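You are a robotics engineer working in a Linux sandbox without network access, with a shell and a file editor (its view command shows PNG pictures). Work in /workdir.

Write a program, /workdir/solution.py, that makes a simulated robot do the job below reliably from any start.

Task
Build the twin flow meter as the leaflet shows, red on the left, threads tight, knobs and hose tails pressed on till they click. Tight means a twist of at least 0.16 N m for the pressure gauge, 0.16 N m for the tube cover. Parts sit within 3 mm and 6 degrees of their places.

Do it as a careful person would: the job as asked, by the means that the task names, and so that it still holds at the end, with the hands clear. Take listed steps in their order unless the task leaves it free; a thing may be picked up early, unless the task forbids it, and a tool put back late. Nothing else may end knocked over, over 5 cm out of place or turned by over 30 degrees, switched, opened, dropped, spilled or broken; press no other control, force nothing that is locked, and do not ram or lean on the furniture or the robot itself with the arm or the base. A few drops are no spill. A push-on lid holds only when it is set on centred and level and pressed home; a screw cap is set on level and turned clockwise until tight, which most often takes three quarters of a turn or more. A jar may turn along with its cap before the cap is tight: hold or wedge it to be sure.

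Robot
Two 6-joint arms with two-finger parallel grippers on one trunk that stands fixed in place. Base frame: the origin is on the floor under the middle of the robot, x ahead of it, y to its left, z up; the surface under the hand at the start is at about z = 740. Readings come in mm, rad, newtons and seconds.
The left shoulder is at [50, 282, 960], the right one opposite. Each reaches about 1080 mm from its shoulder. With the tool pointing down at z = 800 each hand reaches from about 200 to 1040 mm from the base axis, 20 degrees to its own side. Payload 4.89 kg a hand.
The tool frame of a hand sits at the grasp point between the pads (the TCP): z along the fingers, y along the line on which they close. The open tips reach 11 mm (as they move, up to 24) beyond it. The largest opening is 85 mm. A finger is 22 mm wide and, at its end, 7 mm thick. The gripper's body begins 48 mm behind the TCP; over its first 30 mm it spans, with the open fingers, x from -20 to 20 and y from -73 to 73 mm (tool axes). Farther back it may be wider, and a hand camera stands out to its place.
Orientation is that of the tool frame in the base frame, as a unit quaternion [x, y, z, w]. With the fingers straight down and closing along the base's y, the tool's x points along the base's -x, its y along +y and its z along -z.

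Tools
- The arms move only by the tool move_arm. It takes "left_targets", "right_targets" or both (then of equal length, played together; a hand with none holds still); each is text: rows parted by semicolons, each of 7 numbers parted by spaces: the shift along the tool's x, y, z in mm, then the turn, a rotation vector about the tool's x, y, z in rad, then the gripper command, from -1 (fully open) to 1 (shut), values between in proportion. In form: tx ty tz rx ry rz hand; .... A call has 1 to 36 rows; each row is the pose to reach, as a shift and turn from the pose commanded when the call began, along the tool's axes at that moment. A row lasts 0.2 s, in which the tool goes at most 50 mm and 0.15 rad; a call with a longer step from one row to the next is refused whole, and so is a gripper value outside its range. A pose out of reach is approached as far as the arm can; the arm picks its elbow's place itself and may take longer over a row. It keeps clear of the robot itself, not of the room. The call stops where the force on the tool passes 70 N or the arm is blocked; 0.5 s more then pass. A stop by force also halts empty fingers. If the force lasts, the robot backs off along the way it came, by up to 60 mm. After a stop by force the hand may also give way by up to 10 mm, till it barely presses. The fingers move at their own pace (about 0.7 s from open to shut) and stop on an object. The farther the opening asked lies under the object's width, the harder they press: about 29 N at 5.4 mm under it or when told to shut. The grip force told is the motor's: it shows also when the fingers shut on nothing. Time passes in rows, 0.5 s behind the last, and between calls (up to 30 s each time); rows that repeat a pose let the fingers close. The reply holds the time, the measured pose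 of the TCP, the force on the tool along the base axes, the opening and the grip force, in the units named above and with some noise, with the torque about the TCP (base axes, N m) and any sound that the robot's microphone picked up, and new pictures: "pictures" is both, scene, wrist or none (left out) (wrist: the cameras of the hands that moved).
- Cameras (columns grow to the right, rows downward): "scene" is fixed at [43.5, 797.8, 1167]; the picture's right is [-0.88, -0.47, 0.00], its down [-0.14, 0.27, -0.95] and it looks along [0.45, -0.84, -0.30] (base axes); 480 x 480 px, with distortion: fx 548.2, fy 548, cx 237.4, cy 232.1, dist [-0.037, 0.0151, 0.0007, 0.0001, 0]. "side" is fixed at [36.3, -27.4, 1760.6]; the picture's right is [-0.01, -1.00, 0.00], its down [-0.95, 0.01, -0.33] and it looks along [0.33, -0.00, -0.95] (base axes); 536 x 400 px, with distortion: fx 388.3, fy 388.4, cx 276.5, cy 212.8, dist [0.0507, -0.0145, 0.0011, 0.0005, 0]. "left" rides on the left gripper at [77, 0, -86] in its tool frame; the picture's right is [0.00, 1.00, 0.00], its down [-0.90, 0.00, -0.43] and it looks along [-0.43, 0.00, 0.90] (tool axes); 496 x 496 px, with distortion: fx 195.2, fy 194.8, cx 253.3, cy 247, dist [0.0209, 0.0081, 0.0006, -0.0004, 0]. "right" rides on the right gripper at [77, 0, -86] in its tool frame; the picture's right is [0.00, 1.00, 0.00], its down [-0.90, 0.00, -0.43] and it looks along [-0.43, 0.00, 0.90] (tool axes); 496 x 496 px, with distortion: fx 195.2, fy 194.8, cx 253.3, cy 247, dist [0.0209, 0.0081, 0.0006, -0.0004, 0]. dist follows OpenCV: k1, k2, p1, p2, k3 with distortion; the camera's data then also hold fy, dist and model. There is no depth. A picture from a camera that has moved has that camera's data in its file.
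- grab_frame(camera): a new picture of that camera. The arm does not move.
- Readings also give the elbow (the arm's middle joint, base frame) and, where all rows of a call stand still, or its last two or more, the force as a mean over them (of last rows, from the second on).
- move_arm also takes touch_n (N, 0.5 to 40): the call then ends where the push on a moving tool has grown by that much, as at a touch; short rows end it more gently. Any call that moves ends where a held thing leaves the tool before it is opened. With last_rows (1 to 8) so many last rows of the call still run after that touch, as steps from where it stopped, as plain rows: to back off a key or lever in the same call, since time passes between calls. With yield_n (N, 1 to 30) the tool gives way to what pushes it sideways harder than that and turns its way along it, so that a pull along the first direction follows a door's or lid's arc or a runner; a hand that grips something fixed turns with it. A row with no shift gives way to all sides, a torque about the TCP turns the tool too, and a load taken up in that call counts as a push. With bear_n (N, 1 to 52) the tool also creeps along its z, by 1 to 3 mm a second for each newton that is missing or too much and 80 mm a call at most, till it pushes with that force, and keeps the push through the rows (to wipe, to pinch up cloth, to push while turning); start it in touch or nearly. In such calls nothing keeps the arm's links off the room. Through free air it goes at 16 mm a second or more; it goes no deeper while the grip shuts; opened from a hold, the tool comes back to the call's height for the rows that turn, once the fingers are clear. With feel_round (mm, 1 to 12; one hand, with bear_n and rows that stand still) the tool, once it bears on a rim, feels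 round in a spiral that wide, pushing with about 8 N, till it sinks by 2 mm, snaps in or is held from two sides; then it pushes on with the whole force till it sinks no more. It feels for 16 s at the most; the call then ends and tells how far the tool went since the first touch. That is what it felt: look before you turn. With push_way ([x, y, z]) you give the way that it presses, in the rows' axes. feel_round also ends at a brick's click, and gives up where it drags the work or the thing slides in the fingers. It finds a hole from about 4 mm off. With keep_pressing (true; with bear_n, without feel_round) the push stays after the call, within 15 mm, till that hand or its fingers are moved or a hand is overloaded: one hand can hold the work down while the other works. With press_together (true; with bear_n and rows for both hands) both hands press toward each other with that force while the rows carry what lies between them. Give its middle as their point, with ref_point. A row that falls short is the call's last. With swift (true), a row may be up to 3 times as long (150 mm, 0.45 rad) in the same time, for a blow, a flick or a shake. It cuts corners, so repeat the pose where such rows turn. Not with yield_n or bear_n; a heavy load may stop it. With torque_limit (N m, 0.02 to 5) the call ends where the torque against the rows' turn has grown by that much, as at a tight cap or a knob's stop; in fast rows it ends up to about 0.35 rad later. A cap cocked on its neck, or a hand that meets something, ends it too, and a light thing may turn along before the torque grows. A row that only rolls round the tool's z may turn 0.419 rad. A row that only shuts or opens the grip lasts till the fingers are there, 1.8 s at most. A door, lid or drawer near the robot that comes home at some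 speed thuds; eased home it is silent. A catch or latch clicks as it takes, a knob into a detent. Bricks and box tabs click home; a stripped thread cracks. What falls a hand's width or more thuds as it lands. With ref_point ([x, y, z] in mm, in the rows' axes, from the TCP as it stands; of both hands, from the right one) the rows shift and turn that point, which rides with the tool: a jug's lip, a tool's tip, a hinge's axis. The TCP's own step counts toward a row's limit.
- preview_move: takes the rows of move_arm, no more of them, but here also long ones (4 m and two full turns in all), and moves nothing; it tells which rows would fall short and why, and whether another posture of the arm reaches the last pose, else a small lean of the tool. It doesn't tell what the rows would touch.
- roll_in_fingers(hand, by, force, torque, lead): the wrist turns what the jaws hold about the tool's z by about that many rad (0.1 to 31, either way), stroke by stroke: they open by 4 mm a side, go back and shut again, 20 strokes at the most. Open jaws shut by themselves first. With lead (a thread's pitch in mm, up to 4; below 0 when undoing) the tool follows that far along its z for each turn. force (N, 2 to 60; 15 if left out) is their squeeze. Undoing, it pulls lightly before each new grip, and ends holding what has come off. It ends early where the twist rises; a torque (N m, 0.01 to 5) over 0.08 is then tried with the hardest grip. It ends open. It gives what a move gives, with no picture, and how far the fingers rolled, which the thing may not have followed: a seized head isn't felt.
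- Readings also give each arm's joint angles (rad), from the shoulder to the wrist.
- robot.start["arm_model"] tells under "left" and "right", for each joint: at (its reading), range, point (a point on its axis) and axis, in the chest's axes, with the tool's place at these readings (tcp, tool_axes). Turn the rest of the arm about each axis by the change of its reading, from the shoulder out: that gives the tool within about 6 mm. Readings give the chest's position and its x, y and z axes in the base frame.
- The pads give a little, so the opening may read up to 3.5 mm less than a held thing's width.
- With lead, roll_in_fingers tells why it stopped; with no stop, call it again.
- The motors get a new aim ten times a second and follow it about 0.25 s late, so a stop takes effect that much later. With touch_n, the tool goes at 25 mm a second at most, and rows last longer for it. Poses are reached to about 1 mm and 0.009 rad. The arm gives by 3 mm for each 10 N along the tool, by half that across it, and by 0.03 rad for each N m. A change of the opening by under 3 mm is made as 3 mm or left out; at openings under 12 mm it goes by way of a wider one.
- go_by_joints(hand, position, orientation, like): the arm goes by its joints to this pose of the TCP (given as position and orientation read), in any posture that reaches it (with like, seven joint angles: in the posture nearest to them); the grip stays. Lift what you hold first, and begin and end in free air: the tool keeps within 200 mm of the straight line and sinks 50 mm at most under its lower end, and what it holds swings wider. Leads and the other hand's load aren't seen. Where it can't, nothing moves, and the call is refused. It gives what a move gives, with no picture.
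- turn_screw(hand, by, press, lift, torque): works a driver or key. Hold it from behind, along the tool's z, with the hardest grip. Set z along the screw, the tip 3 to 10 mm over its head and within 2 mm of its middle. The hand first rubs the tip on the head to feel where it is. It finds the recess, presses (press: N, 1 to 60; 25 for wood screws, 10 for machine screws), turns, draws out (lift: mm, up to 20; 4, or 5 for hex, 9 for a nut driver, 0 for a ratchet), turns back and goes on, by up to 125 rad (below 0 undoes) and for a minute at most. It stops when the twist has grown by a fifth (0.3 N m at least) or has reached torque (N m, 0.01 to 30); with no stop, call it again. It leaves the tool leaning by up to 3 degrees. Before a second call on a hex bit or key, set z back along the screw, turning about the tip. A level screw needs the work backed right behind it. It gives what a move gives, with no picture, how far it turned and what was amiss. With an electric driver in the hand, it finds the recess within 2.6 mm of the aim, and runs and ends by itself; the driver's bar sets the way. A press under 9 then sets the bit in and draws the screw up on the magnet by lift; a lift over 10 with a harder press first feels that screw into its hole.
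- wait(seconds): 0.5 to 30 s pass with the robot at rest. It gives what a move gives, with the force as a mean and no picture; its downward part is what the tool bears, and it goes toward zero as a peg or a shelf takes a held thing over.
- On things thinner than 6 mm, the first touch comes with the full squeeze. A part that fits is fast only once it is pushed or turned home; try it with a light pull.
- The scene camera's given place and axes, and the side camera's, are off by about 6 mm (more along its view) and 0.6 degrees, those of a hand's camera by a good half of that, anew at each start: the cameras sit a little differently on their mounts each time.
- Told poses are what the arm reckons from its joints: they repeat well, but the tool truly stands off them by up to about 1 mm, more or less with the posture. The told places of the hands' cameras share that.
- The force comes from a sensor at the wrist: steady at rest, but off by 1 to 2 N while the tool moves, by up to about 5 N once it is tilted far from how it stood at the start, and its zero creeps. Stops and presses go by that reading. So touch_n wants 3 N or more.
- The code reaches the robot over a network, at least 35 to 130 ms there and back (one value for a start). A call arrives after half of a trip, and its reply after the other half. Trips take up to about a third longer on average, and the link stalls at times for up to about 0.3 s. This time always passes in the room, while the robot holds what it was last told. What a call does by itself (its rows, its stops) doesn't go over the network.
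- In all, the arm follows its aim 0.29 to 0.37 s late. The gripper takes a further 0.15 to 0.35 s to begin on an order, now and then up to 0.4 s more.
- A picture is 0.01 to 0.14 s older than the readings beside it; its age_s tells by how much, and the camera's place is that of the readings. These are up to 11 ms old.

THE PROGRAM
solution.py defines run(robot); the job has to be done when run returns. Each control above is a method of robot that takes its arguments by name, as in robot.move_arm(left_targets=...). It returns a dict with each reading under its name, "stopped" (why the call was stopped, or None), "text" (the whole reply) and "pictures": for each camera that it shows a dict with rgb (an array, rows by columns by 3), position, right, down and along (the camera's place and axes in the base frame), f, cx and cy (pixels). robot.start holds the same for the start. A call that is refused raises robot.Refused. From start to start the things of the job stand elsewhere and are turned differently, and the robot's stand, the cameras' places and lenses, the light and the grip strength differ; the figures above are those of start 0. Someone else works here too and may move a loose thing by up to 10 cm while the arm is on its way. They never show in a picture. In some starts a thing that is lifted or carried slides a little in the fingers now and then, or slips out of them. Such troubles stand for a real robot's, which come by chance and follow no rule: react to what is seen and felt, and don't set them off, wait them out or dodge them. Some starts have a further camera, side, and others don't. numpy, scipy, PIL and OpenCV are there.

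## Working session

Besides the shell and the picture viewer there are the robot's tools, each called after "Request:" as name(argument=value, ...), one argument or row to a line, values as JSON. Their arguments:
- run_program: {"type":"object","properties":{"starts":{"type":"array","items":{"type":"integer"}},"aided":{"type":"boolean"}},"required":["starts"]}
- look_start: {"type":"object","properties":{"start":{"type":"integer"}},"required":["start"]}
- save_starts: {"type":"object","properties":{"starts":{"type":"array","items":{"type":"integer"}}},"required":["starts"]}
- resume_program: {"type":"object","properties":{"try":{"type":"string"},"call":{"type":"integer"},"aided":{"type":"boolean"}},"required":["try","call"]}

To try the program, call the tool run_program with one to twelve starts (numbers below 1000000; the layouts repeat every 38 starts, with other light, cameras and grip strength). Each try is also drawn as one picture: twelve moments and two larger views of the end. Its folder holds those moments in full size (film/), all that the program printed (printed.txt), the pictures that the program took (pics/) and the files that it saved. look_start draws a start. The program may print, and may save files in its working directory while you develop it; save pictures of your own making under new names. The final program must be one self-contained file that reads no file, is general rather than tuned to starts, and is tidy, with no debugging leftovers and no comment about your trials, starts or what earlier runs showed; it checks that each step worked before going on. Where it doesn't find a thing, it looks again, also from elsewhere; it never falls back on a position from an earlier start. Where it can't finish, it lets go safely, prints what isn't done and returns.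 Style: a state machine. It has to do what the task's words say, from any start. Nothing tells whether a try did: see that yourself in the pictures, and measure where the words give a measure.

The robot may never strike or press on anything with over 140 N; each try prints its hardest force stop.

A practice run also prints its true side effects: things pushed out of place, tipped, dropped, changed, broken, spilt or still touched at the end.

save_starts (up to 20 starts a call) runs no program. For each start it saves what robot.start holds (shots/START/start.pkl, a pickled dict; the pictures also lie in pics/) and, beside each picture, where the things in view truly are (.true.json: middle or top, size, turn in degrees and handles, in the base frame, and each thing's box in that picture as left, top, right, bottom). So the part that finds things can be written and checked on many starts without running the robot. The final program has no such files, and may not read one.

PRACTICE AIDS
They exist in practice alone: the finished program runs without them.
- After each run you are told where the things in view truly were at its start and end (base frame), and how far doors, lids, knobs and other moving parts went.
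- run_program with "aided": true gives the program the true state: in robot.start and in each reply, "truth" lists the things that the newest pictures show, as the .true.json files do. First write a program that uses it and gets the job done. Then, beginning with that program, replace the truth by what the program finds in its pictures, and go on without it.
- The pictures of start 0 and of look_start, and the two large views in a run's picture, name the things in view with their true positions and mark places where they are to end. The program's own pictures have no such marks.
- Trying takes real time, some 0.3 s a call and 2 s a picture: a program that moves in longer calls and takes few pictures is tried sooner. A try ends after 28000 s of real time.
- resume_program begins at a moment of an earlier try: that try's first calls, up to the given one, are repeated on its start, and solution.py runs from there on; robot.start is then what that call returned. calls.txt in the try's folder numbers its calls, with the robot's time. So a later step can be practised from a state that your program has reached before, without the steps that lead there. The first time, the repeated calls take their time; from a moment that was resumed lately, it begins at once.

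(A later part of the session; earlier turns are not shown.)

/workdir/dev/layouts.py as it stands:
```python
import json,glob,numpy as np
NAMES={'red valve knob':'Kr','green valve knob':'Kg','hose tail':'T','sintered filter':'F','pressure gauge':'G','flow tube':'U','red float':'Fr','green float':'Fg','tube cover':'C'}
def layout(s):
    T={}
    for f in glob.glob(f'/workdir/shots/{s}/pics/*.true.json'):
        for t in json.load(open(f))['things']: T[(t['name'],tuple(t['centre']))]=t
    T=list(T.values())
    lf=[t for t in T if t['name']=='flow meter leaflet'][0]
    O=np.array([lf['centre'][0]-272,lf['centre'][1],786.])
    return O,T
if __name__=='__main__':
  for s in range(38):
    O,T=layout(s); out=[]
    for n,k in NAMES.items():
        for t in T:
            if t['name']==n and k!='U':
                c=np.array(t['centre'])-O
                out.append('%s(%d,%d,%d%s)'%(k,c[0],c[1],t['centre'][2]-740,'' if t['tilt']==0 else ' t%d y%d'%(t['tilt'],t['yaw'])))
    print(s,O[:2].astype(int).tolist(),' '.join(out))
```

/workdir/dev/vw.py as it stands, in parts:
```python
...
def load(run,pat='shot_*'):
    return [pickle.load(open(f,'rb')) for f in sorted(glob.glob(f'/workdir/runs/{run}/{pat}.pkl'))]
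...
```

```bash
cd /workdir && python3 - <<'E'
import re
s=open('dev/layouts.py').read()
s=s.replace("""    lf=[t for t in T if t['name']=='flow meter leaflet'][0]
    O=np.array([lf['centre'][0]-272,lf['centre'][1],786.])""","""    u=[t['centre'] for t in T if t['name']=='flow tube'][0]
    O=np.array([u[0]-128,u[1]-110 if (u[1]-110)%50==0 else u[1]+110,786.])""")
open('dev/layouts.py','w').write(s)
E
python3 dev/layouts.py
```

```text
0 [320, -50] Kr(-3,-159,19) Kg(-82,58,19) T(34,146,18 t90 y136) T(117,-46,18 t90 y-70) F(-22,216,9) G(131,54,31) Fg(-58,170,19) C(120,175,61) C(-85,-18,28 t90 y26)
1 [370, 100] Kr(-94,-82,15 t34 y178) Kg(-97,108,14 t27 y-138) T(6,156,18 t90 y51) T(28,-148,18 t90 y112) F(-91,48,9) G(128,-53,31) Fr(-75,-45,19) Fg(87,305,19) C(120,175,61) C(120,-175,61)
2 [320, 50] Kr(-24,-166,19) Kg(-9,137,19) T(58,218,14 t92 y151) T(38,-160,18 t90 y-23) F(53,171,19) G(117,-34,31) Fr(-96,-113,9) Fg(-88,216,9) C(120,175,61) C(120,-175,61)
3 [370, 0] Kr(-18,-187,19) Kg(-68,162,19) T(149,181,18 t90 y87) T(21,-135,18 t90 y169) F(-13,161,19) G(125,-50,31) Fr(-83,-188,19) Fg(-9,224,9) C(63,189,28 t90 y134) C(77,-174,29 t91 y-125)
4 [370, 0] Kr(-99,-196,9) Kg(-95,72,14 t32 y-74) T(82,163,18 t90 y109) T(29,-159,18 t90 y62) F(-11,172,19) G(122,-24,31) Fr(-25,-133,19) Fg(82,214,9) C(-64,193,28 t90 y-104) C(120,-175,61)
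5 [370, 0] Kr(-108,-124,13 t90 y-88) Kg(-40,254,19) T(65,225,17 t100 y-90) T(37,-152,18 t90 y-52) F(90,169,19) G(113,-29,31) Fr(-97,-218,9) Fg(-73,142,19) C(-4,147,29 t91 y161) C(120,-175,61)
6 [320, -100] Kr(-96,-89,14 t35 y82) Kg(-6,149,19) T(82,163,18 t90 y100) T(114,-219,14 t92 y-16) F(68,-162,19) G(107,16,28 t44 y15) Fr(-99,24,9) Fg(12,218,9) C(-52,264,29 t91 y44) C(-16,-175,29 t91 y-43)
7 [320, 0] Kr(-101,-139,9) Kg(-67,235,19) T(60,143,35) T(33,-153,18 t90 y159) F(24,146,19) G(125,0,35) Fr(-73,11,19) Fg(148,-47,19) C(120,175,61) C(120,-175,61)
8 [420, 0] Kr(-81,-118,19) Kg(-108,245,13 t86 y71) T(45,126,18 t90 y7) T(49,-171,18 t90 y8) F(-84,-216,5 t90 y-2) G(120,-36,31) Fr(97,51,19) Fg(85,319,19) C(68,198,29 t91 y-66) C(138,-203,29 t91 y47)
9 [470, 50] Kr(20,-140,19) Kg(6,143,19) T(56,201,18 t90 y53) T(60,-143,35) F(-30,-216,5 t90 y3) G(124,-37,31) Fr(-37,-157,19) Fg(-99,2,9) C(-58,182,28 t90 y-111) C(120,-175,61)
10 [370, 50] Kr(-47,-142,19) Kg(-83,237,19) T(52,217,14 t92 y-170) T(60,-143,35) F(-92,-44,9) G(125,0,35) Fr(140,-217,5 t90 y-2) Fg(-105,-5,5 t90 y92) C(-21,154,29 t91 y-38) C(15,-192,29 t91 y0)
11 [320, -50] Kr(-29,-154,19) Kg(-99,197,9) T(10,165,18 t90 y-40) T(32,-160,18 t90 y-81) F(-46,140,19) G(107,-22,28 t45 y-61) Fr(-69,-12,19) Fg(92,63,19) C(120,175,61) C(120,-175,61)
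12 [420, 100] Kr(-26,-182,19) Kg(-85,219,14 t29 y-116) T(91,158,18 t90 y-13) T(40,-196,18 t90 y-35) F(-75,30,19) G(133,-57,31) Fr(-108,-215,9) Fg(-75,73,19) C(-48,152,29 t91 y-20) C(120,-175,61)
13 [420, 0] Kr(-47,-162,19) Kg(-49,185,19) T(27,193,18 t90 y-69) T(112,-52,18 t90 y-72) F(53,-163,19) G(125,0,35) Fr(9,-146,19) Fg(57,275,19) C(120,175,61) C(144,-259,28 t90 y6)
14 [320, 0] Kr(-96,-83,14 t28 y-146) Kg(-97,144,14 t32 y144) T(60,170,18 t90 y28) T(93,-97,18 t90 y-63) F(89,217,5 t90 y174) G(125,0,35) Fr(72,-155,19) Fg(147,215,9) C(120,175,61) C(-56,-162,29 t91 y163)
15 [420, 50] Kr(-92,-220,14 t29 y-105) Kg(-85,157,19) T(-9,140,18 t90 y30) T(41,-168,18 t90 y1) F(-105,18,9) G(115,49,31) Fr(-21,-212,9) Fg(49,191,19) C(-59,245,28 t92 y151) C(120,-175,61)
16 [320, 0] Kr(-82,-80,19) Kg(-84,235,19) T(-39,158,18 t90 y-105) T(105,-73,18 t90 y127) F(121,-144,19) G(125,0,35) Fr(-106,-142,9) Fg(17,317,19) C(120,175,61) C(-7,-160,29 t91 y34)
17 [470, -50] Kr(-79,-65,19) Kg(-105,107,13 t86 y81) T(60,143,35) T(93,-108,18 t90 y56) F(-32,-153,19) G(118,-41,31) Fr(41,-166,19) Fg(145,231,19) C(60,216,29 t91 y-89) C(120,-175,61)
18 [370, 0] Kr(-55,-193,19) Kg(-94,131,15 t33 y165) T(85,163,18 t90 y-85) T(32,-160,18 t90 y-110) F(78,-148,19) G(125,0,35) Fr(-21,124,19) Fg(-89,222,9) C(-10,165,29 t91 y-159) C(120,-175,61)
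19 [470, -50] Kr(-74,-183,19) Kg(-98,72,14 t28 y-58) T(-39,159,18 t90 y-18) T(33,-147,18 t90 y-110) F(-19,-130,19) G(117,52,31) Fr(-99,8,5 t90 y89) Fg(-100,208,5 t90 y83) C(120,175,61) C(95,-203,29 t91 y-68)
20 [370, 50] Kr(-30,-148,19) Kg(-51,149,19) T(126,151,18 t90 y152) T(41,-218,14 t92 y-14) F(-91,30,9) G(117,-55,31) Fr(45,-135,19) Fg(-92,202,9) C(7,218,24 t91 y98) C(120,-175,61)
21 [370, -100] Kr(-33,-164,19) Kg(-48,220,15 t34 y-126) T(22,164,18 t90 y117) T(105,-38,18 t90 y8) F(-96,-105,9) G(-51,156,31) Fr(42,-144,19) Fg(-74,67,19) C(120,175,61) C(120,-175,61)
22 [320, -50] Kr(-98,-229,14 t25 y-1) Kg(-66,158,19) T(84,70,18 t90 y-94) T(32,-169,18 t90 y-149) F(133,-60,19) G(13,193,31) Fr(-75,-110,19) Fg(-96,211,9) C(120,175,61) C(-20,-191,28 t91 y121)
23 [320, 0] Kr(-80,-158,19) Kg(-72,220,14 t33 y-64) T(60,143,35) T(26,-147,18 t90 y-128) F(-24,-133,19) G(115,-24,31) Fr(-99,10,5 t90 y89) Fg(-98,-88,9) C(120,175,61) C(120,-175,61)
24 [320, -50] Kr(-95,-149,14 t33 y152) Kg(-96,164,14 t29 y-80) T(100,160,18 t90 y-35) T(2,-165,18 t90 y0) F(-99,-9,9) G(125,0,35) Fr(90,-65,19) Fg(-6,141,19) C(-71,245,29 t91 y-79) C(120,-175,61)
25 [370, 0] Kr(13,-160,19) Kg(-2,199,19) T(60,143,35) T(96,-61,18 t90 y-57) F(-102,-146,9) G(125,0,35) Fr(-72,-214,5 t90 y-174) Fg(15,130,19) C(120,175,61) C(88,-190,28 t91 y174)
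26 [320, -50] Kr(67,-201,19) Kg(-97,188,14 t26 y52) T(-29,184,18 t90 y6) T(29,-145,18 t90 y174) F(35,157,19) G(125,0,35) Fr(-78,-80,19) Fg(119,53,19) C(120,175,61) C(120,-175,61)
27 [320, -50] Kr(-94,-116,15 t35 y-146) Kg(-61,174,19) T(123,67,18 t90 y154) T(103,-160,19 t90 y145) F(-91,-14,9) G(125,0,35) Fr(-92,-169,9) Fg(-9,219,5 t90 y-178) C(-82,237,28 t90 y67) C(-27,-195,29 t91 y13)
28 [370, 50] Kr(-36,-155,19) Kg(-94,181,15 t35 y76) T(62,257,18 t90 y17) T(111,-62,18 t90 y26) F(104,-142,19) G(125,0,35) Fr(-88,-219,9) Fg(121,65,19) C(120,175,61) C(41,-188,29 t91 y102)
29 [320, -50] Kr(32,-148,19) Kg(-79,220,14 t30 y-54) T(13,146,18 t90 y-85) T(105,-140,18 t90 y-28) F(-27,224,9) G(121,-25,31) Fr(-99,21,9) Fg(78,218,5 t90 y3) C(120,175,61) C(-86,-89,28 t80 y119)
30 [370, -100] Kr(-83,-109,19) Kg(-46,166,19) T(115,68,18 t90 y-2) T(59,-201,18 t90 y-121) F(131,-61,19) G(125,0,35) Fr(-30,-148,19) C(52,192,28 t90 y-58) C(120,-175,61)
31 [420, -50] Kr(-24,-150,19) Kg(-22,193,19) T(46,220,9 t90 y79) T(67,-176,18 t90 y64) F(127,31,19) G(-90,83,21 t24 y12) Fr(139,-248,19) Fg(109,146,19) C(116,212,28 t91 y66) C(120,-175,61)
32 [420, 50] Kr(-97,-49,14 t27 y58) Kg(-5,170,19) T(40,247,18 t90 y116) T(21,-147,18 t90 y4) F(-97,-175,5 t90 y94) G(125,29,31) Fr(33,-192,19) Fg(-98,110,5 t90 y89) C(-85,218,23 t89 y-90) C(130,-214,29 t91 y-127)
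33 [420, -50] Kr(-10,-189,19) Kg(-49,142,19) T(60,143,35) T(22,-141,18 t90 y168) F(-9,139,19) G(126,29,31) Fr(-107,-73,9) Fg(129,149,19) C(64,225,29 t91 y-65) C(94,-197,29 t91 y-52)
34 [370, 0] Kr(-96,-219,9) Kg(-39,159,19) T(118,32,18 t90 y38) T(19,-151,18 t90 y1) F(12,309,19) G(49,175,31) Fr(93,-135,19) Fg(-92,-16,9) C(120,175,61) C(142,-265,29 t91 y56)
35 [320, -50] Kr(-66,-143,19) Kg(-78,162,19) T(28,150,18 t90 y-83) T(135,-224,14 t92 y-15) F(44,265,19) G(125,0,35) Fr(99,-52,19) Fg(-73,4,19) C(34,200,29 t91 y-177) C(67,-187,28 t90 y51)
36 [370, 100] Kr(-98,-108,9) Kg(-63,194,19) T(40,214,9 t90 y-79) T(47,-162,18 t90 y-26) F(-41,143,19) G(110,25,31) Fr(-71,-23,19) Fg(13,293,19) C(100,200,28 t90 y-65) C(-55,-188,28 t90 y110)
37 [470, 50] Kr(-81,-176,19) Kg(-83,120,19) T(35,148,18 t90 y101) T(143,-164,18 t90 y-70) F(-19,-180,19) G(-55,215,25 t35 y53) Fr(-42,-135,19) Fg(18,310,19) C(56,215,29 t91 y-42) C(134,-37,29 t91 y-136)
```

```bash
cd /workdir && python3 - <<'E'
import pickle,numpy as np
s=pickle.load(open('shots/0/start.pkl','rb'))
print([k for k in s])
for h in ('left','right'):
    m=s['arm_model'][h]
    print(h,{k:v for k,v in m.items() if k!='joints'})
    for j in m.get('joints',[]): print('  ',j)
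E
head -12 runs/005_start7/calls.txt | cut -c1-260; ls runs/005_start7/pics | head -5; cat runs/005_start7/solution.py
```

```text
['stopped', 'text', 'time_s', 'left_position', 'left_orientation', 'left_contact_force', 'left_wrist_torque', 'left_width', 'left_grip_force', 'left_joint angles', 'left_elbow', 'right_position', 'right_orientation', 'right_contact_force', 'right_wrist_torque', 'right_width', 'right_grip_force', 'right_joint angles', 'right_elbow', 'chest position', 'chest axes', 'pictures', 'arm_model']
left {'at': [0.07069, 0.19932, 0.0, 1.52542, 1.72456, 1.5708, 0.07069], 'range': [[-2.96706, 2.96706], [-1.65806, 1.95477], [0.0, 0.0], [0.03491, 2.86234], [-1.15192, 4.76475], [-2.96706, 2.96706], [-3.05433, 3.05433]], 'point': [[60.0, 420.0, 0.0], [50.3, 282.3, 0.0], [50.3, 282.3, 0.0], [143.5, 407.1, 416.6], [529.9, 379.7, 356.4], [520.9, 253.1, 356.4], [620.6, 246.0, 256.4]], 'axis': [[0.0, 0.0, -1.0], [0.0706, 0.9975, 0.0], [0.0, 0.0, 0.0], [0.0706, 0.9975, 0.0], [-0.0706, -0.9975, 0.0], [0.9975, -0.0706, -0.0003], [0.0003, -0.0001, 1.0]], 'slides': [False, False, False, False, False, False, False], 'tcp': [620.6, 246.0, 114.4], 'tool_axes': [[-1.0, 0.0, 0.0003], [0.0, 1.0, 0.0001], [-0.0003, 0.0001, -1.0]]}
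right {'at': [0.09774, -0.06231, 0.0, 1.78617, 1.72404, 1.5708, 0.09774], 'range': [[-2.96706, 2.96706], [-1.65806, 1.95477], [0.0, 0.0], [0.03491, 2.86234], [-1.15192, 4.76475], [-2.96706, 2.96706], [-3.05433, 3.05433]], 'point': [[60.0, -420.0, 0.0], [46.5, -282.7, 0.0], [46.5, -282.7, 0.0], [33.0, -415.6, 424.2], [418.5, -377.8, 364.4], [406.2, -251.4, 364.4], [505.7, -241.7, 264.4]], 'axis': [[0.0, 0.0, 1.0], [-0.0975, 0.9952, 0.0], [0.0, 0.0, 0.0], [-0.0975, 0.9952, 0.0], [0.0975, -0.9952, 0.0], [-0.9952, -0.0975, -0.0002], [0.0002, 0.0, -1.0]], 'slides': [False, False, False, False, False, False, False], 'tcp': [505.7, -241.7, 122.4], 'tool_axes': [[-1.0, 0.0, -0.0002], [0.0, 1.0, 0.0], [0.0002, 0.0, -1.0]]}
1 1.7 s move_arm
2 3.8 s move_arm
3 4.9 s wait
4 5.9 s wait
5 7.0 s wait
6 7.9 s move_arm
7 8.8 s move_arm
8 9.7 s move_arm
9 10.6 s move_arm
10 11.5 s move_arm
11 12.3 s move_arm
12 13.2 s move_arm
000_left.json
000_left.png
000_right.json
000_right.png
000_scene.json
import sys,os
sys.path.insert(0,'/workdir/dev')
from base import *
import builtins
def run(robot):
    b=Bot(robot); O=np.array([320,0,786.]); h='left'; D=down(180)
    b.go('right',[420,-380,1050],D)
    b.go(h,O+[0,0,130],D)
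    for k in range(3):
        b.last=robot.wait(seconds=0.5); print(b.last[h+'_position'],b.last[h+'_orientation'])
    for d in (0,0,0.2,0.2,0.2,0.2,1,-1,5,-5,5,-5,20,-20,20,-20):
        b.send(h,[[0,d,0,0,0,0,-1]]); print(d,b.last[h+'_position'],b.last[h+'_orientation'])
    b.last=robot.wait(seconds=2); print(b.last[h+'_position'],b.last[h+'_orientation'])
    def go(p,R=D,**kw):
        r=b.send(h,b.rows(h,p,R,kw.pop('step',45),0.14,kw.pop('grip',None)),**kw); return r
    # touch the block top
    go(O+[0,35,40],grip=1); brief(b,h,'above')
    go(O+[0,35,15],step=1,touch_n=3); brief(b,h,'touch')
    b.last=robot.wait(seconds=0.5); brief(b,h,'rest')
    go(O+[0,0,130])
    def pick(c,ztip,w,wo):
        go([c[0],c[1],920],grip=gcmd(wo)); go([c[0],c[1],ztip+tip(w)+15]); go([c[0],c[1],ztip+tip(w)]); brief(b,h,'at')
        b.send(h,[[0]*6+[1]]); brief(b,h,'shut')
    def press(xy,z0,z1,dz=1):
        go([xy[0],xy[1],z0+10]); go([xy[0],xy[1],z0]); brief(b,h,'over')
        for k in range(int((z0-z1)/dz)):
            b.send(h,[[0,0,dz,0,0,0,b.grip[h]]]); brief(b,h,' dn')
            if abs(b.last[h+'_contact_force'][2])>35 or b.last['stopped']: break
    def release(w,z=920):
        b.send(h,[[0]*6+[gcmd(w)]]); p,_=b.pose(h); go([p[0],p[1],z])
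    # green knob
    pick([253,235],756,27,45); go([253,235,920]); xy=O[:2]+[-28,-45]; go([*xy,920])
    press(xy,807+6+24+3,786+6+24,2); shot(b,h); release(40); shot(b,h); truth(b,'knob')
    # tail in its holder
    pick([380,143],778,9,30); go([380,143,920]); xy=O[:2]+[-28,88]; go([*xy,920])
    press(xy,803+26+24.5+3,786+26+22,2); shot(b,h); release(30); shot(b,h); truth(b,'tail')
    # filter
    pick([344,146],760,11,30); go([344,146,920]); xy=O[:2]+[20,0]; go([*xy,920])
    press(xy,816+10+24.5+3,816+10+24.5-8,2); shot(b,h); release(30); shot(b,h); truth(b,'filter')
    # gauge
    pick([445,0],778,50,70); go([445,0,920]); go([*xy,920])
    press(xy,816+24+21+3,816+24+21-12,2); shot(b,h); truth(b,'gauge')
    b.last=robot.roll_in_fingers(hand=h,by=12,force=20,torque=0.22,lead=1.5); brief(b,h,'roll'); truth(b,'gauge')
    b.last=robot.roll_in_fingers(hand=h,by=12,force=20,torque=0.22,lead=1.5); brief(b,h,'roll'); truth(b,'gauge')
    print(b.last[h+'_joint angles'],b.last[h+'_orientation'])
    p,R=b.pose(h); b.grip[h]=gcmd(70); go([p[0],p[1],940],R); b.go(h,[p[0],p[1],940],D)
    # tube
    pick([448,110],812,16,35); go([448,110,940]); xy=O[:2]+[24,66]; go([*xy,940])
    press(xy,798+62+24.5+3,786+62+24.5-2,2); shot(b,h); release(35,950); shot(b,h); truth(b,'flow tube')
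    pick([247,11],760,10,30); go([247,11,940]); go([*xy,940])
    press(xy,871+10+24.5+3,871+10+24.5-8,2); shot(b,h); release(30,950); shot(b,h); truth(b,'float')
    pick([440,175],825,35,55); go([440,175,1000]); go([*xy,1000]); shot(b,h)
    go([*xy,950],step=10,touch_n=4); brief(b,h,'cover')
    press(xy,798+75+23+3,786+75+23-2,2); shot(b,h); truth(b,'cover')
    b.last=robot.roll_in_fingers(hand=h,by=12,force=20,torque=0.22,lead=2); brief(b,h,'roll'); truth(b,'cover')
    b.last=robot.roll_in_fingers(hand=h,by=12,force=20,torque=0.22,lead=2); brief(b,h,'roll'); truth(b,'cover')
    p,R=b.pose(h); b.grip[h]=gcmd(70); go([p[0],p[1],980],R); shot(b,h)
```

View /workdir/shots/7/pics/000_scene.png

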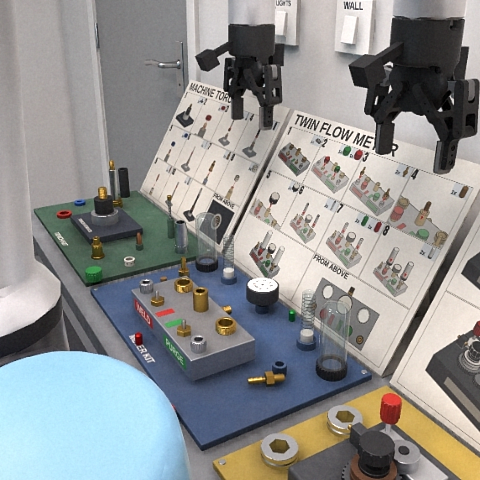

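```bash
cd /workdir && cat > dev/mo.py <<'E'
import math, pickle
from typing import NamedTuple
import numpy as np
from scipy.spatial.transform import Rotation

UP = np.array([0.0, 0.0, 1.0])
def unit(v):
    v = np.asarray(v, float)
    return v / max(np.linalg.norm(v), 1e-12)
def turn(v): return Rotation.from_rotvec(v).as_matrix()
def frame(z, x):
    z = unit(z); x = unit(x - z * np.dot(x, z))
    return np.column_stack([x, np.cross(z, x), z])
def heading(deg): return np.array([math.cos(math.radians(deg)), math.sin(math.radians(deg)), 0.0])
def down(deg=180): return frame(-UP, heading(deg))
def tip(w): return math.sqrt(57.5 ** 2 - (37 - (85.3 - w) / 2) ** 2) - 33

def wrist_axes(side, pos, z):
    "first joint's angle and the axis of the last joint but one"
    m = np.array([1, side, 1])
    w = (pos - 242 * z) * m - [60, 420, 960]
    q1 = -math.atan2(w[1], w[0]) - math.asin(min(1, 134 / math.hypot(w[0], w[1])))
    l = np.array([math.sin(q1), math.cos(q1), 0])
    return q1, w, l, unit(np.cross(z * m, l))
def joints(side, pos, rot):
    m = np.array([1, side, 1]); z = rot[:, 2] * m; x = rot[:, 0] * m
    q1, w, l, a = wrist_axes(side, pos, rot[:, 2])
    r = np.cross(l, UP); v = w - 100 * a; u, h = v @ r, v[2]; d = math.hypot(u, h)
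    q4 = math.acos(np.clip((d * d - 425 ** 2 - 392 ** 2) / (2 * 425 * 392), -1, 1))
    q2 = math.atan2(u, h) - math.atan2(392 * math.sin(q4), 425 + 392 * math.cos(q4))
    q5 = q2 + q4 - math.atan2(-a[2], a @ r)
    return np.array([q1, q2, q4, q5, math.acos(-z @ l), math.atan2(x @ np.cross(z, a), -x @ a)])
def rolled(side, pos, z, q7):
    m = np.array([1, side, 1]); a = wrist_axes(side, pos, z)[3]
    return frame(z, (math.sin(q7) * np.cross(z * m, a) - math.cos(q7) * a) * m)

class Hand:
    def __init__(s, name, side, r):
        s.name, s.side = name, side; s.read(r); s.pos, s.rot, s.gap = s.at, s.axes, 85
    def read(s, r):
        n = s.name
        s.at = np.array(r[n + '_position']); s.axes = Rotation.from_quat(r[n + '_orientation']).as_matrix()
        s.force = np.array(r[n + '_contact_force']); s.torque = np.array(r[n + '_wrist_torque']); s.width = r[n + '_width']; s.q = np.delete(r[n + '_joint angles'], 2)
    def path(s, ways, step, rstep, corner=0):
        out = []; p0, R0, g0 = s.pos, s.rot, s.gap
        for p1, R1, g1 in ways:
            p1 = np.asarray(p1, float); a, b = joints(s.side, p0, R0)[5], joints(s.side, p1, R1)[5]
            n = max(1, math.ceil(np.linalg.norm(p1 - p0) / step))
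            while True:
                seg = []
                for k in range(1, n + 1):
                    t = k / n; p = p0 + t * (p1 - p0)
                    seg.append((p, rolled(s.side, p, unit(R0[:, 2] + t * (R1[:, 2] - R0[:, 2])), a + t * (b - a)), g1))
                Rs = Rotation.from_matrix([R0] + [r for _, r, _ in seg]); big = (Rs[:-1].inv() * Rs[1:]).magnitude().max()
                if big <= rstep: break
                n = max(n + 1, math.ceil(n * big / rstep))
            out += seg + [seg[-1]] * corner; p0, R0, g0 = p1, R1, g1
        return out
    def text(s, path):
        rows = []; last = np.zeros(3)
        for p, R, g in path:
            v = Rotation.from_matrix(s.rot.T @ R).as_rotvec(); u = unit(v)
            v = v + u * 2 * math.pi * round((last - v) @ u / (2 * math.pi)); last = v
            rows.append(' '.join('%.4f' % q for q in [*(s.rot.T @ (p - s.pos)), *v, 1 - 2 * g / 85]))
        return ';'.join(rows)

class Bot:
    def __init__(s, robot):
        s.r = robot; s.L = Hand('left', 1, robot.start); s.R = Hand('right', -1, robot.start); s.last = robot.start; s.n = 0
        s.f = open('log.txt', 'w')
    def log(s, *a): print(*a, file=s.f, flush=True)
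    def take(s, r):
        s.last = r
        for h in (s.L, s.R): h.read(r)
    def play(s, paths, **kw):
        n = max(map(len, paths.values()))
        paths = {h: p + [p[-1]] * (n - len(p)) for h, p in paths.items()}
        for i in range(0, n, 36):
            s.take(s.r.move_arm(**{h.name + '_targets': h.text(p[i:i + 36]) for h, p in paths.items()}, **kw))
            bad = s.last['stopped'] or 'out of reach' in s.last['text'] or 'bear_n' in kw
            for h, p in paths.items():
                h.pos, h.rot, h.gap = p[i:i + 36][-1]
                if bad: h.pos, h.rot = h.at, h.axes
            if bad: break
        return s.last['stopped']
    def go(s, h, p, R=None, g=None, step=45, rstep=.14, **kw):
        return s.play({h: h.path([(p, h.rot if R is None else R, h.gap if g is None else g)], step, rstep)}, **kw)
    def fly(s, ways, **kw):
        return s.play({h: h.path([(w[0], w[1], w[2] if len(w) > 2 else h.gap) for w in W], 100, .4, 1) for h, W in ways.items()}, swift=True, **kw)
    def grip(s, h, g): return s.play({h: [(h.pos, h.rot, g)]})
    def note(s, h, tag=''):
        extra = [l for l in s.last['text'].split('\n') if not l.startswith(('left_', 'right_', 'chest', 'time_s')) and 'joints allow' not in l]
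        s.log(tag, s.last['time_s'], h.name[0], h.at.tolist(), 'F', h.force.tolist(), 'T', h.torque.tolist(), 'w', h.width, 'q7', h.q[5], '|', s.last['stopped'], extra)
    def truth(s, name, cam='scene'):
        T = s.r.grab_frame(camera=cam)['truth']; L = [t for t in T if name in t['name']]
        s.log('   truth', [(t['name'], t['centre'], t['tilt'], t['yaw']) for t in L]); return L
    def shot(s, h, name=''):
        r = s.r.grab_frame(camera=h if isinstance(h, str) else h.name); s.n += 1
        nm = h if isinstance(h, str) else h.name
        d = dict(r['pictures'][nm]); d.update(hand=nm, truth=r.get('truth'), state={k: v for k, v in s.last.items() if k not in ('pictures', 'truth', 'text')})
        if not isinstance(h, str): d.update(p=h.at, R=h.axes)
        pickle.dump(d, open('shot_%03d_%s%s.pkl' % (s.n, nm, name), 'wb')); return d
E
cat > solution.py <<'E'
import sys,os,time
sys.path.insert(0,'/workdir/dev')
from mo import *
def run(robot):
    b=Bot(robot); L,R=b.L,b.R
    b.log(joints(1,L.at,L.axes).round(3),L.q,joints(-1,R.at,R.axes).round(3),R.q)
    b.fly({L:[([400,150,950],down(180))],R:[([450,-600,1000],down(180))]}); b.note(L); b.note(R)
    for yaw in (180,90,270):
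      for z in (775,900):
        for x in (200,230,260):
            t0=time.time()
            path=[(np.array([x,y,z]),down(yaw),30) for y in range(-100,400,30)]
            r=robot.preview_move(left_targets=L.text(path))
            b.log(yaw,z,x,round(time.time()-t0,1),{k:v for k,v in r.items() if k!='text'} if x==200 and z==775 and yaw==180 else '',r['text'][:600])
    s=math.sqrt(.5)
    W=[([400,50,950],frame([0,-s,-s],np.array([0,-1,1.]))),([400,50,950],frame([0,-s,-s],np.array([0,1,-1.]))),([400,0,950],rolled(1,np.array([400,0,950]),-UP,2.9)),([400,100,950],rolled(1,np.array([400,100,950]),np.array([0,-s,-s]),-2.5)),([400,0,950],down(180))]
    for w in W:
        try: b.fly({L:[w]}); b.note(L); b.log((L.at-w[0]).round(1),joints(1,L.at,L.axes).round(3),L.q)
        except robot.Refused as e: b.log('refused',e)
E
```

```text
(no output)
```

Request:
run_program(
  starts=[7],
  aided=true,
)

```text
start 7: the program ran to its end; ended at 16 s after 24 calls; force stops 0; side effects: none; picture: runs/007_start7/film.png
truly, at the start (base frame, mm): sintered filter middle [344.0, 146.0, 759.0], turned 41.0 degrees; flow tube middle [448.0, 110.0, 792.0], turned -90.0 degrees; red float middle [247.0, 11.0, 759.0], turned -143.0 degrees; flow tube middle [448.0, -110.0, 792.0], turned -90.0 degrees; green float middle [468.0, -47.0, 759.0], turned -94.0 degrees; pressure gauge middle [445.0, 0.0, 775.0], turned -90.0 degrees; tube cover middle [440.0, 175.0, 801.0], turned -90.0 degrees; red valve knob middle [219.0, -139.0, 749.0], turned 23.0 degrees; hose tail middle [380.0, 143.0, 775.0], turned -90.0 degrees; tube cover middle [440.0, -175.0, 801.0], turned -90.0 degrees; green valve knob middle [253.0, 235.0, 759.0], turned -98.0 degrees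; hose tail middle [353.0, -153.0, 758.0], turned 159.0 degrees; light wall switch middle [686.0, 120.0, 1148.0], turned to 8.0 degrees (shut -8.0, open 8.0); room light switch middle [686.0, 320.0, 1148.0], turned to 8.0 degrees (shut -8.0, open 8.0); push-on nozzle middle [430.0, 260.0, 780.0], turned -90.0 degrees; flow meter leaflet middle [592.0, 0.0, 873.0], turned -90.0 degrees
truly, at the end (base frame, mm): sintered filter middle [344.0, 146.0, 759.0], turned 41.0 degrees; flow tube middle [448.0, 110.0, 792.0], turned -90.0 degrees; red float middle [247.0, 11.0, 759.0], turned -143.0 degrees; flow tube middle [448.0, -110.0, 792.0], turned -90.0 degrees; green float middle [468.0, -47.0, 759.0], turned -94.0 degrees; pressure gauge middle [445.0, 0.0, 775.0], turned -90.0 degrees; tube cover middle [440.0, 175.0, 801.0], turned -90.0 degrees; red valve knob middle [219.0, -139.0, 749.0], turned 23.0 degrees; hose tail middle [380.0, 143.0, 775.0], turned -90.0 degrees; tube cover middle [440.0, -175.0, 801.0], turned -90.0 degrees; green valve knob middle [253.0, 235.0, 759.0], turned -98.0 degrees; hose tail middle [353.0, -153.0, 758.0], turned 159.0 degrees; flow meter block middle [330.0, 0.0, 783.0], turned -90.0 degrees; flow meter leaflet middle [592.0, 0.0, 873.0], turned -90.0 degrees; retaining knob middle [323.0, -457.0, 836.0], turned -90.0 degrees; scrap tray middle [360.0, -591.0, 762.0], turned -90.0 degrees
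truly, parts that move: light wall switch turns from -8 (shut) to 8 (open) degrees: 8 at the start, 8 to 8 on the way, 8 at the end; room light switch turns from -8 (shut) to 8 (open) degrees: 8 at the start, 8 to 8 on the way, 8 at the end
```

```bash
cd /workdir && cat $(ls -d runs/*start7 | tail -1)/log.txt | cut -c1-700
```

```text
[0.218 0.104 1.812 1.915 1.571 0.218] [0.218 0.103 1.812 1.915 1.571 0.218] [0.206 0.072 1.779 1.851 1.571 0.206] [0.206 0.072 1.778 1.852 1.571 0.206]
 1.9 l [400.0, 150.3, 950.1] F [-0.7, 0.6, 0.6] T [-0.07, -0.08, 0.01] w 85.2 q7 0.356 | None []
 1.9 r [449.8, -599.9, 999.9] F [0.4, 0.0, -0.2] T [0.0, 0.06, 0.0] w 85.2 q7 -0.756 | None []
180 775 200 0.4 {'stopped': None, 'left hand would fall short': "row 11, 12, 13, 14, 15, 16, 17 (row 11: the arm would meet the robot's body; short by 13.0 mm and 0.0 rad; no clear posture reaches the last pose from here; it does with the tool turned by [0.0, 0.262, 0.0] rad about the base axes)", 'truth': [{'name': 'sintered filter', 'centre': [344.0, 146.0, 759.0], 'size': [11.0, 11.0, 18.0], 'yaw': 41.0, 'tilt': 0, 'foot_top_z': [750.0, 768.0]}, {'name': 'flow tube', 'centre': [448.0, 110.0, 792.0], 'size': [18.0, 18.0, 85.0], 'yaw': -90.0, 'tilt': 0, 'foot_top_z': [750.0, 835.0]}, {'name': 'red float', 'centre': [247.0, 11.0, 759.0], 'size': [10.0, 10.0, 18.0], 'yaw': -143.0, 'tilt': 0, 
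180 775 230 0.4  left hand would fall short: row 12, 13, 14, 15, 16, 17 (row 12: the arm would meet the robot's body; short by 23.0 mm and 0.0 rad; no clear posture reaches the last pose from here; it does with the tool turned by [-0.192, 0.192, 0.0] rad about the base axes)
180 775 260 0.4  left hand would fall short: row 13, 14, 15, 16, 17 (row 13: the arm would meet the robot's body; short by 24.0 mm and 0.0 rad; another posture of the arm reaches the last pose)
180 900 200 0.4  left hand would fall short: row 13, 14, 15, 16, 17 (row 13: the arm would meet the robot's body; short by 8.0 mm and 0.0 rad; no clear posture reaches the last pose from here; it does with the tool turned by [0.0, 0.524, 0.0] rad about the base axes)
180 900 230 0.4  left hand would fall short: row 14, 15, 16, 17 (row 14: the arm would meet the robot's body; short by 8.0 mm and 0.0 rad; no clear posture reaches the last pose from here; it does with the tool turned by [0.0, 0.262, 0.0] rad about the base axes)
180 900 260 0.4  left hand would fall short: row 16, 17 (row 16: the arm would meet the robot's body; short by 15.0 mm and 0.0 rad; no clear posture reaches the last pose from here; it does with the tool turned by [-0.192, 0.192, 0.0] rad about the base axes)
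90 775 200 1.1  left hand would fall short: row 1, 2, 3, 4, 5, 6, 7, 8, 9, 10, 11, 12, 13, 14, 15, 16, 17 (row 1: the arm would meet the robot's body; short by 39.0 mm and 0.157 rad; no clear posture reaches the last pose from here)
90 775 230 0.5  left hand would fall short: row 12, 13, 14, 15, 16, 17 (row 12: the arm would meet the robot's body; short by 23.0 mm and 0.0 rad; no clear posture reaches the last pose from here; it does with the tool turned by [0.192, 0.192, 0.0] rad about the base axes)
90 775 260 0.4  left hand would fall short: row 13, 14, 15, 16, 17 (row 13: the arm would meet the robot's body; short by 24.0 mm and 0.0 rad; another posture of the arm reaches the last pose)
90 900 200 0.5  left hand would fall short: row 14, 15, 16, 17 (row 14: the arm would meet the robot's body; short by 30.0 mm and 0.0 rad; no clear posture reaches the last pose from here; it does with the tool turned by [0.0, 0.524, 0.0] rad about the base axes)
90 900 230 0.4  left hand would fall short: row 15, 16, 17 (row 15: the arm would meet the robot's body; short by 26.0 mm and 0.0 rad; no clear posture reaches the last pose from here; it does with the tool turned by [0.192, 0.192, 0.0] rad about the base axes)
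90 900 260 0.4  left hand would fall short: row 17 (row 17: the arm would meet the robot's body; short by 16.0 mm and 0.0 rad; no clear posture reaches the last pose from here; it does with the tool turned by [0.0, 0.262, 0.0] rad about the base axes)
270 775 200 0.7  left hand would fall short: row 1, 2, 3, 4, 5, 6, 7, 8, 9, 10, 11, 12, 13, 14, 15, 16, 17 (row 1: the arm would meet the robot's body; short by 39.0 mm and 0.157 rad; no clear posture reaches the last pose from here)
270 775 230 0.4  left hand would fall short: row 12, 13, 14, 15, 16, 17 (row 12: the arm would meet the robot's body; short by 23.0 mm and 0.0 rad; no clear posture reaches the last pose from here; it does with the tool turned by [0.192, 0.192, 0.0] rad about the base axes)
270 775 260 0.4  left hand would fall short: row 13, 14, 15, 16, 17 (row 13: the arm would meet the robot's body; short by 24.0 mm and 0.0 rad; another posture of the arm reaches the last pose)
270 900 200 0.4  left hand would fall short: row 14, 15, 16, 17 (row 14: the arm would meet the robot's body; short by 30.0 mm and 0.0 rad; no clear posture reaches the last pose from here; it does with the tool turned by [0.0, 0.524, 0.0] rad about the base axes)
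270 900 230 0.4  left hand would fall short: row 15, 16, 17 (row 15: the arm would meet the robot's body; short by 26.0 mm and 0.0 rad; no clear posture reaches the last pose from here; it does with the tool turned by [0.192, 0.192, 0.0] rad about the base axes)
270 900 260 0.3  left hand would fall short: row 17 (row 17: the arm would meet the robot's body; short by 16.0 mm and 0.0 rad; no clear posture reaches the last pose from here; it does with the tool turned by [-0.192, 0.192, 0.0] rad about the base axes)
 4.6 l [399.4, 50.5, 950.5] F [1.0, 0.0, -0.4] T [-0.02, 0.1, -0.07] w 85.2 q7 1.829 | None []
[-0.6  0.5  0.5] [ 0.183 -0.005  2.374  2.546  0.805  1.828] [ 0.183 -0.005  2.374  2.548  0.806  1.829]
 7.1 l [400.0, 49.8, 950.0] F [1.7, -0.5, -0.2] T [0.05, 0.16, -0.14] w 85.2 q7 -1.312 | None []
[ 0.  -0.2  0. ] [ 1.840e-01 -2.000e-03  2.374e+00  2.556e+00  8.040e-01 -1.315e+00] [ 1.830e-01 -2.000e-03  2.375e+00  2.559e+00  8.050e-01 -1.312e+00]
 10.0 l [399.5, -0.3, 950.2] F [-0.3, 1.0, 0.1] T [-0.14, -0.04, -0.01] w 85.2 q7 2.904 | None []
[-0.5 -0.3  0.2] [0.642 0.185 1.878 2.063 1.573 2.905] [0.642 0.187 1.878 2.063 1.573 2.904]
 13.5 l [400.0, 100.2, 950.3] F [1.8, -1.1, -0.5] T [0.08, 0.16, -0.14] w 85.2 q7 -2.501 | None []
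[0.  0.2 0.3] [ 0.042 -0.099  2.415  2.357  0.785 -2.503] [ 0.044 -0.099  2.416  2.358  0.785 -2.501]
 16.0 l [399.5, -0.6, 950.1] F [-0.4, 0.1, 0.8] T [-0.01, -0.05, 0.0] w 85.2 q7 0.646 | None []
[-0.5 -0.6  0.1] [0.642 0.186 1.878 2.065 1.574 0.646] [0.642 0.185 1.878 2.065 1.574 0.646]
```

```bash
cd /workdir
cat > solution.py <<'E'
import sys,os,time
sys.path.insert(0,'/workdir/dev')
from mo import *
def run(robot):
    b=Bot(robot); L,R=b.L,b.R; S=int(os.getcwd().split('start')[-1]); O=np.array([320,0,786.]); D=down(180)
    park={L:([480,600,1000],D),R:([480,-600,1000],D)}
    def use(h):
        o=L if h is R else R; b.fly({o:[park[o]]})
    def pick(h,c,ztip,w,wo,Rm=D,z=920):
        b.fly({h:[([c[0],c[1],z],Rm,wo),([c[0],c[1],ztip+tip(w)+30],Rm,wo)]}); b.go(h,[c[0],c[1],ztip+tip(w)]); b.grip(h,0); b.note(h,'shut'); b.go(h,[c[0],c[1],z])
    def press(h,xy,z0,z1,dz,fmax=38,z=920,Rm=D):
        b.fly({h:[([*xy,z],Rm)]}); b.go(h,[*xy,z0]); b.note(h,'over')
        while h.pos[2]>z1:
            st=b.go(h,h.pos-[0,0,dz]); b.note(h,' dn')
            if abs(h.force[2])>fmax or st: break
    def leave(h,w,z=920):
        b.grip(h,w); b.go(h,[*h.pos[:2],z])
    if S==7:
        use(R); h=R
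        pick(h,[253,235],758,27,45); press(h,O[:2]+[-28,-45],807+8+23.5+2,786,1.5); b.truth('knob'); b.shot(h); leave(h,40); b.truth('knob'); b.shot(h)
        pick(h,[380,143],780,7,25); press(h,O[:2]+[-28,88],803+28+24.5-4,786,2); b.truth('tail'); leave(h,25); b.truth('tail'); b.shot(h)
        pick(h,[219,-139],748,27,45); press(h,O[:2]+[-28+3,45],807+8+23.5+2,786,1.5,12); b.truth('knob')
        b.go(h,h.pos+[0,0,3])
        b.play({h:[(h.pos,h.rot,0)]*2},bear_n=30,feel_round=5); b.note(h,'feel'); b.truth('knob'); leave(h,40); b.truth('knob'); b.shot(h)
    if S==45:
        use(L); h=L
        def screw(name,w,n):
            tot=0
            for k in range(n):
                b.grip(h,w+8); b.fly({h:[(h.pos,rolled(1,h.pos,-UP,2.9))]}); b.grip(h,0); b.note(h,'regrip')
                for j in range(7 if k>1 else 1):
                    q=joints(1,h.pos,h.rot)[5]-(0.82 if k>1 else 5.74)
                    st=b.go(h,h.pos-[0,0,0.2 if k>1 else 1.3],rolled(1,h.pos,-UP,q),rstep=.415,torque_limit=0.25); b.note(h,'turn%d'%k)
                    if st or abs(h.torque[2])>.15: break
                b.truth(name)
                if st or abs(h.torque[2])>.15: break
            for j in range(6):
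                st=b.go(h,h.pos,h.rot@turn([0,0,.03])); b.note(h,'fine')
                if abs(h.torque[2])>.35: break
        pick(h,[445,0],778,50,70); press(h,O[:2]+[20,0],816+24+21+2,786,2,6); b.truth('gauge'); screw('gauge',50,5); leave(h,70,940)
        pick(h,[448,110],812,18,35,z=940); press(h,O[:2]+[24+2,66],798+62+24.5+3,786,2,8,z=940); b.truth('flow tube'); leave(h,35,960); b.truth('flow tube')
        b.fly({h:[(O+[24+60,66,135],D,85)]}); b.shot(h); b.go(h,O+[84,66,200])
        pick(h,[440,175],828,36,55,z=985); b.fly({h:[(O+[24+2,66,200],D)]}); b.go(h,O+[26,66,130],step=10); press(h,O[:2]+[26,66],798+78+23+3,786,2,6,z=916); b.truth('cover'); screw('cover',37,5); leave(h,60,980); b.truth('cover')
    if S==83:
        h=R; Rv=down(-45); zl=heading(-45)
        Pl=(np.array([480,-20,900.]),frame(zl,UP)); Pb=(Pl[0]-zl*130+[0,150,40],Pl[1])
        b.fly({L:[(np.array([480,250,1000.]),Pl[1])]}); b.fly({L:[(np.array([480,330,960.]),Pl[1])]})
        for c,ztip,w,wo,zc in (([247,11],763,10,28,759),([344,146],763,11,28,759),([380,143],788,7,25,775),([219,-139],752,27,45,749),([445,0],784,50,70,775),([448,-110],822,18,35,792),([440,-175],835,36,55,801)):
            pick(h,c,ztip,w,wo,z=960); dz=ztip+tip(w)-zc
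            b.fly({h:[([469,-9,977+dz],Rv)]}); b.fly({L:[(Pl[0]-zl*60+[0,60,-10],Pl[1]),Pl]}); b.note(L); b.note(h); b.shot(L); b.shot(h)
            b.go(h,h.pos+[0,0,45]); b.shot(L)
            b.fly({L:[(Pl[0]-zl*60+[0,60,-10],Pl[1]),(np.array([480,330,960.]),Pl[1])]})
            b.fly({h:[([*c,960],D)]}); b.go(h,[*c,ztip+tip(w)+25]); b.go(h,[*c,ztip+tip(w)],touch_n=5,step=5); leave(h,wo,960)
E
```

```text
(no output)
```

Request:
run_program(
  starts=[7,45,83],
  aided=true,
)

```text
start 7: the program ran to its end; ended at 74 s after 74 calls; force stops 0; side effects: none; picture: runs/008_start7/film.png
truly, at the start (base frame, mm): sintered filter middle [344.0, 146.0, 759.0], turned 41.0 degrees; flow tube middle [448.0, 110.0, 792.0], turned -90.0 degrees; red float middle [247.0, 11.0, 759.0], turned -143.0 degrees; flow tube middle [448.0, -110.0, 792.0], turned -90.0 degrees; green float middle [468.0, -47.0, 759.0], turned -94.0 degrees; pressure gauge middle [445.0, 0.0, 775.0], turned -90.0 degrees; tube cover middle [440.0, 175.0, 801.0], turned -90.0 degrees; red valve knob middle [219.0, -139.0, 749.0], turned 23.0 degrees; hose tail middle [380.0, 143.0, 775.0], turned -90.0 degrees; tube cover middle [440.0, -175.0, 801.0], turned -90.0 degrees; green valve knob middle [253.0, 235.0, 759.0], turned -98.0 degrees; hose tail middle [353.0, -153.0, 758.0], turned 159.0 degrees; light wall switch middle [686.0, 120.0, 1148.0], turned to 8.0 degrees (shut -8.0, open 8.0); room light switch middle [686.0, 320.0, 1148.0], turned to 8.0 degrees (shut -8.0, open 8.0); push-on nozzle middle [430.0, 260.0, 780.0], turned -90.0 degrees; flow meter leaflet middle [592.0, 0.0, 873.0], turned -90.0 degrees
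truly, at the end (base frame, mm): sintered filter middle [344.0, 146.0, 759.0], turned 41.0 degrees; flow tube middle [448.0, 110.0, 792.0], turned -90.0 degrees; red float middle [247.0, 11.0, 759.0], turned -143.0 degrees; flow tube middle [448.0, -110.0, 792.0], turned -90.0 degrees; green float middle [468.0, -47.0, 759.0], turned -94.0 degrees; pressure gauge middle [445.0, 0.0, 775.0], turned -90.0 degrees; tube cover middle [440.0, 175.0, 801.0], turned -90.0 degrees; red valve knob middle [292.0, 45.0, 803.0], turned 23.0 degrees; hose tail middle [292.0, 88.0, 811.0], turned -90.0 degrees; tube cover middle [440.0, -175.0, 801.0], turned -90.0 degrees; green valve knob middle [253.0, 235.0, 759.0], turned -98.0 degrees; hose tail middle [353.0, -153.0, 758.0], turned 159.0 degrees; flow meter block middle [330.0, 0.0, 783.0], turned -90.0 degrees; neck sleeve middle [445.0, 610.0, 784.0], turned -90.0 degrees; torch neck middle [400.0, 550.0, 805.0], turned -90.0 degrees; torch leaflet middle [592.0, 435.0, 873.0], turned -90.0 degrees
truly, parts that move: light wall switch turns from -8 (shut) to 8 (open) degrees: 8 at the start, 8 to 8 on the way, 8 at the end; room light switch turns from -8 (shut) to 8 (open) degrees: 8 at the start, 8 to 8 on the way, 8 at the end

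start 45: the program ran to its end; ended at 170 s after 125 calls; force stops 0; side effects: none; picture: runs/008_start45/film.png
truly, at the start (base frame, mm): sintered filter middle [344.0, 146.0, 759.0], turned 41.0 degrees; flow tube middle [448.0, 110.0, 792.0], turned -90.0 degrees; red float middle [247.0, 11.0, 759.0], turned -143.0 degrees; flow tube middle [448.0, -110.0, 792.0], turned -90.0 degrees; green float middle [468.0, -47.0, 759.0], turned -94.0 degrees; pressure gauge middle [445.0, 0.0, 775.0], turned -90.0 degrees; tube cover middle [440.0, 175.0, 801.0], turned -90.0 degrees; red valve knob middle [219.0, -139.0, 749.0], turned 23.0 degrees; hose tail middle [380.0, 143.0, 775.0], turned -90.0 degrees; tube cover middle [440.0, -175.0, 801.0], turned -90.0 degrees; green valve knob middle [253.0, 235.0, 759.0], turned -98.0 degrees; hose tail middle [353.0, -153.0, 758.0], turned 159.0 degrees; light wall switch middle [686.0, 120.0, 1148.0], turned to 8.0 degrees (shut -8.0, open 8.0); room light switch middle [686.0, 320.0, 1148.0], turned to 8.0 degrees (shut -8.0, open 8.0); retaining knob middle [323.0, -373.0, 836.0], turned -90.0 degrees; wire drive leaflet middle [592.0, -435.0, 873.0], turned -90.0 degrees
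truly, at the end (base frame, mm): sintered filter middle [344.0, 146.0, 759.0], turned 41.0 degrees; flow tube middle [305.0, 60.0, 795.0], turned 61.0 degrees; red float middle [247.0, 11.0, 759.0], turned -143.0 degrees; flow tube middle [448.0, -110.0, 792.0], turned -90.0 degrees; green float middle [468.0, -47.0, 759.0], turned -94.0 degrees; pressure gauge middle [340.0, 0.0, 827.0], turned -90.0 degrees; tube cover middle [422.0, 59.0, 769.0], turned -89.0 degrees; red valve knob middle [219.0, -139.0, 749.0], turned 23.0 degrees; hose tail middle [380.0, 143.0, 775.0], turned -90.0 degrees; tube cover middle [440.0, -175.0, 801.0], turned -90.0 degrees; green valve knob middle [253.0, 235.0, 759.0], turned -98.0 degrees; hose tail middle [353.0, -153.0, 758.0], turned 159.0 degrees; flow meter block middle [330.0, 0.0, 783.0], turned -90.0 degrees; wire drive leaflet middle [592.0, -435.0, 873.0], turned -90.0 degrees; retaining knob middle [323.0, -457.0, 836.0], turned -90.0 degrees; scrap tray middle [360.0, -591.0, 762.0], turned -90.0 degrees
truly, parts that move: light wall switch turns from -8 (shut) to 8 (open) degrees: 8 at the start, 8 to 8 on the way, 8 at the end; room light switch turns from -8 (shut) to 8 (open) degrees: 8 at the start, 8 to 8 on the way, 8 at the end

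start 83: the simulator could not run this start; take another
```

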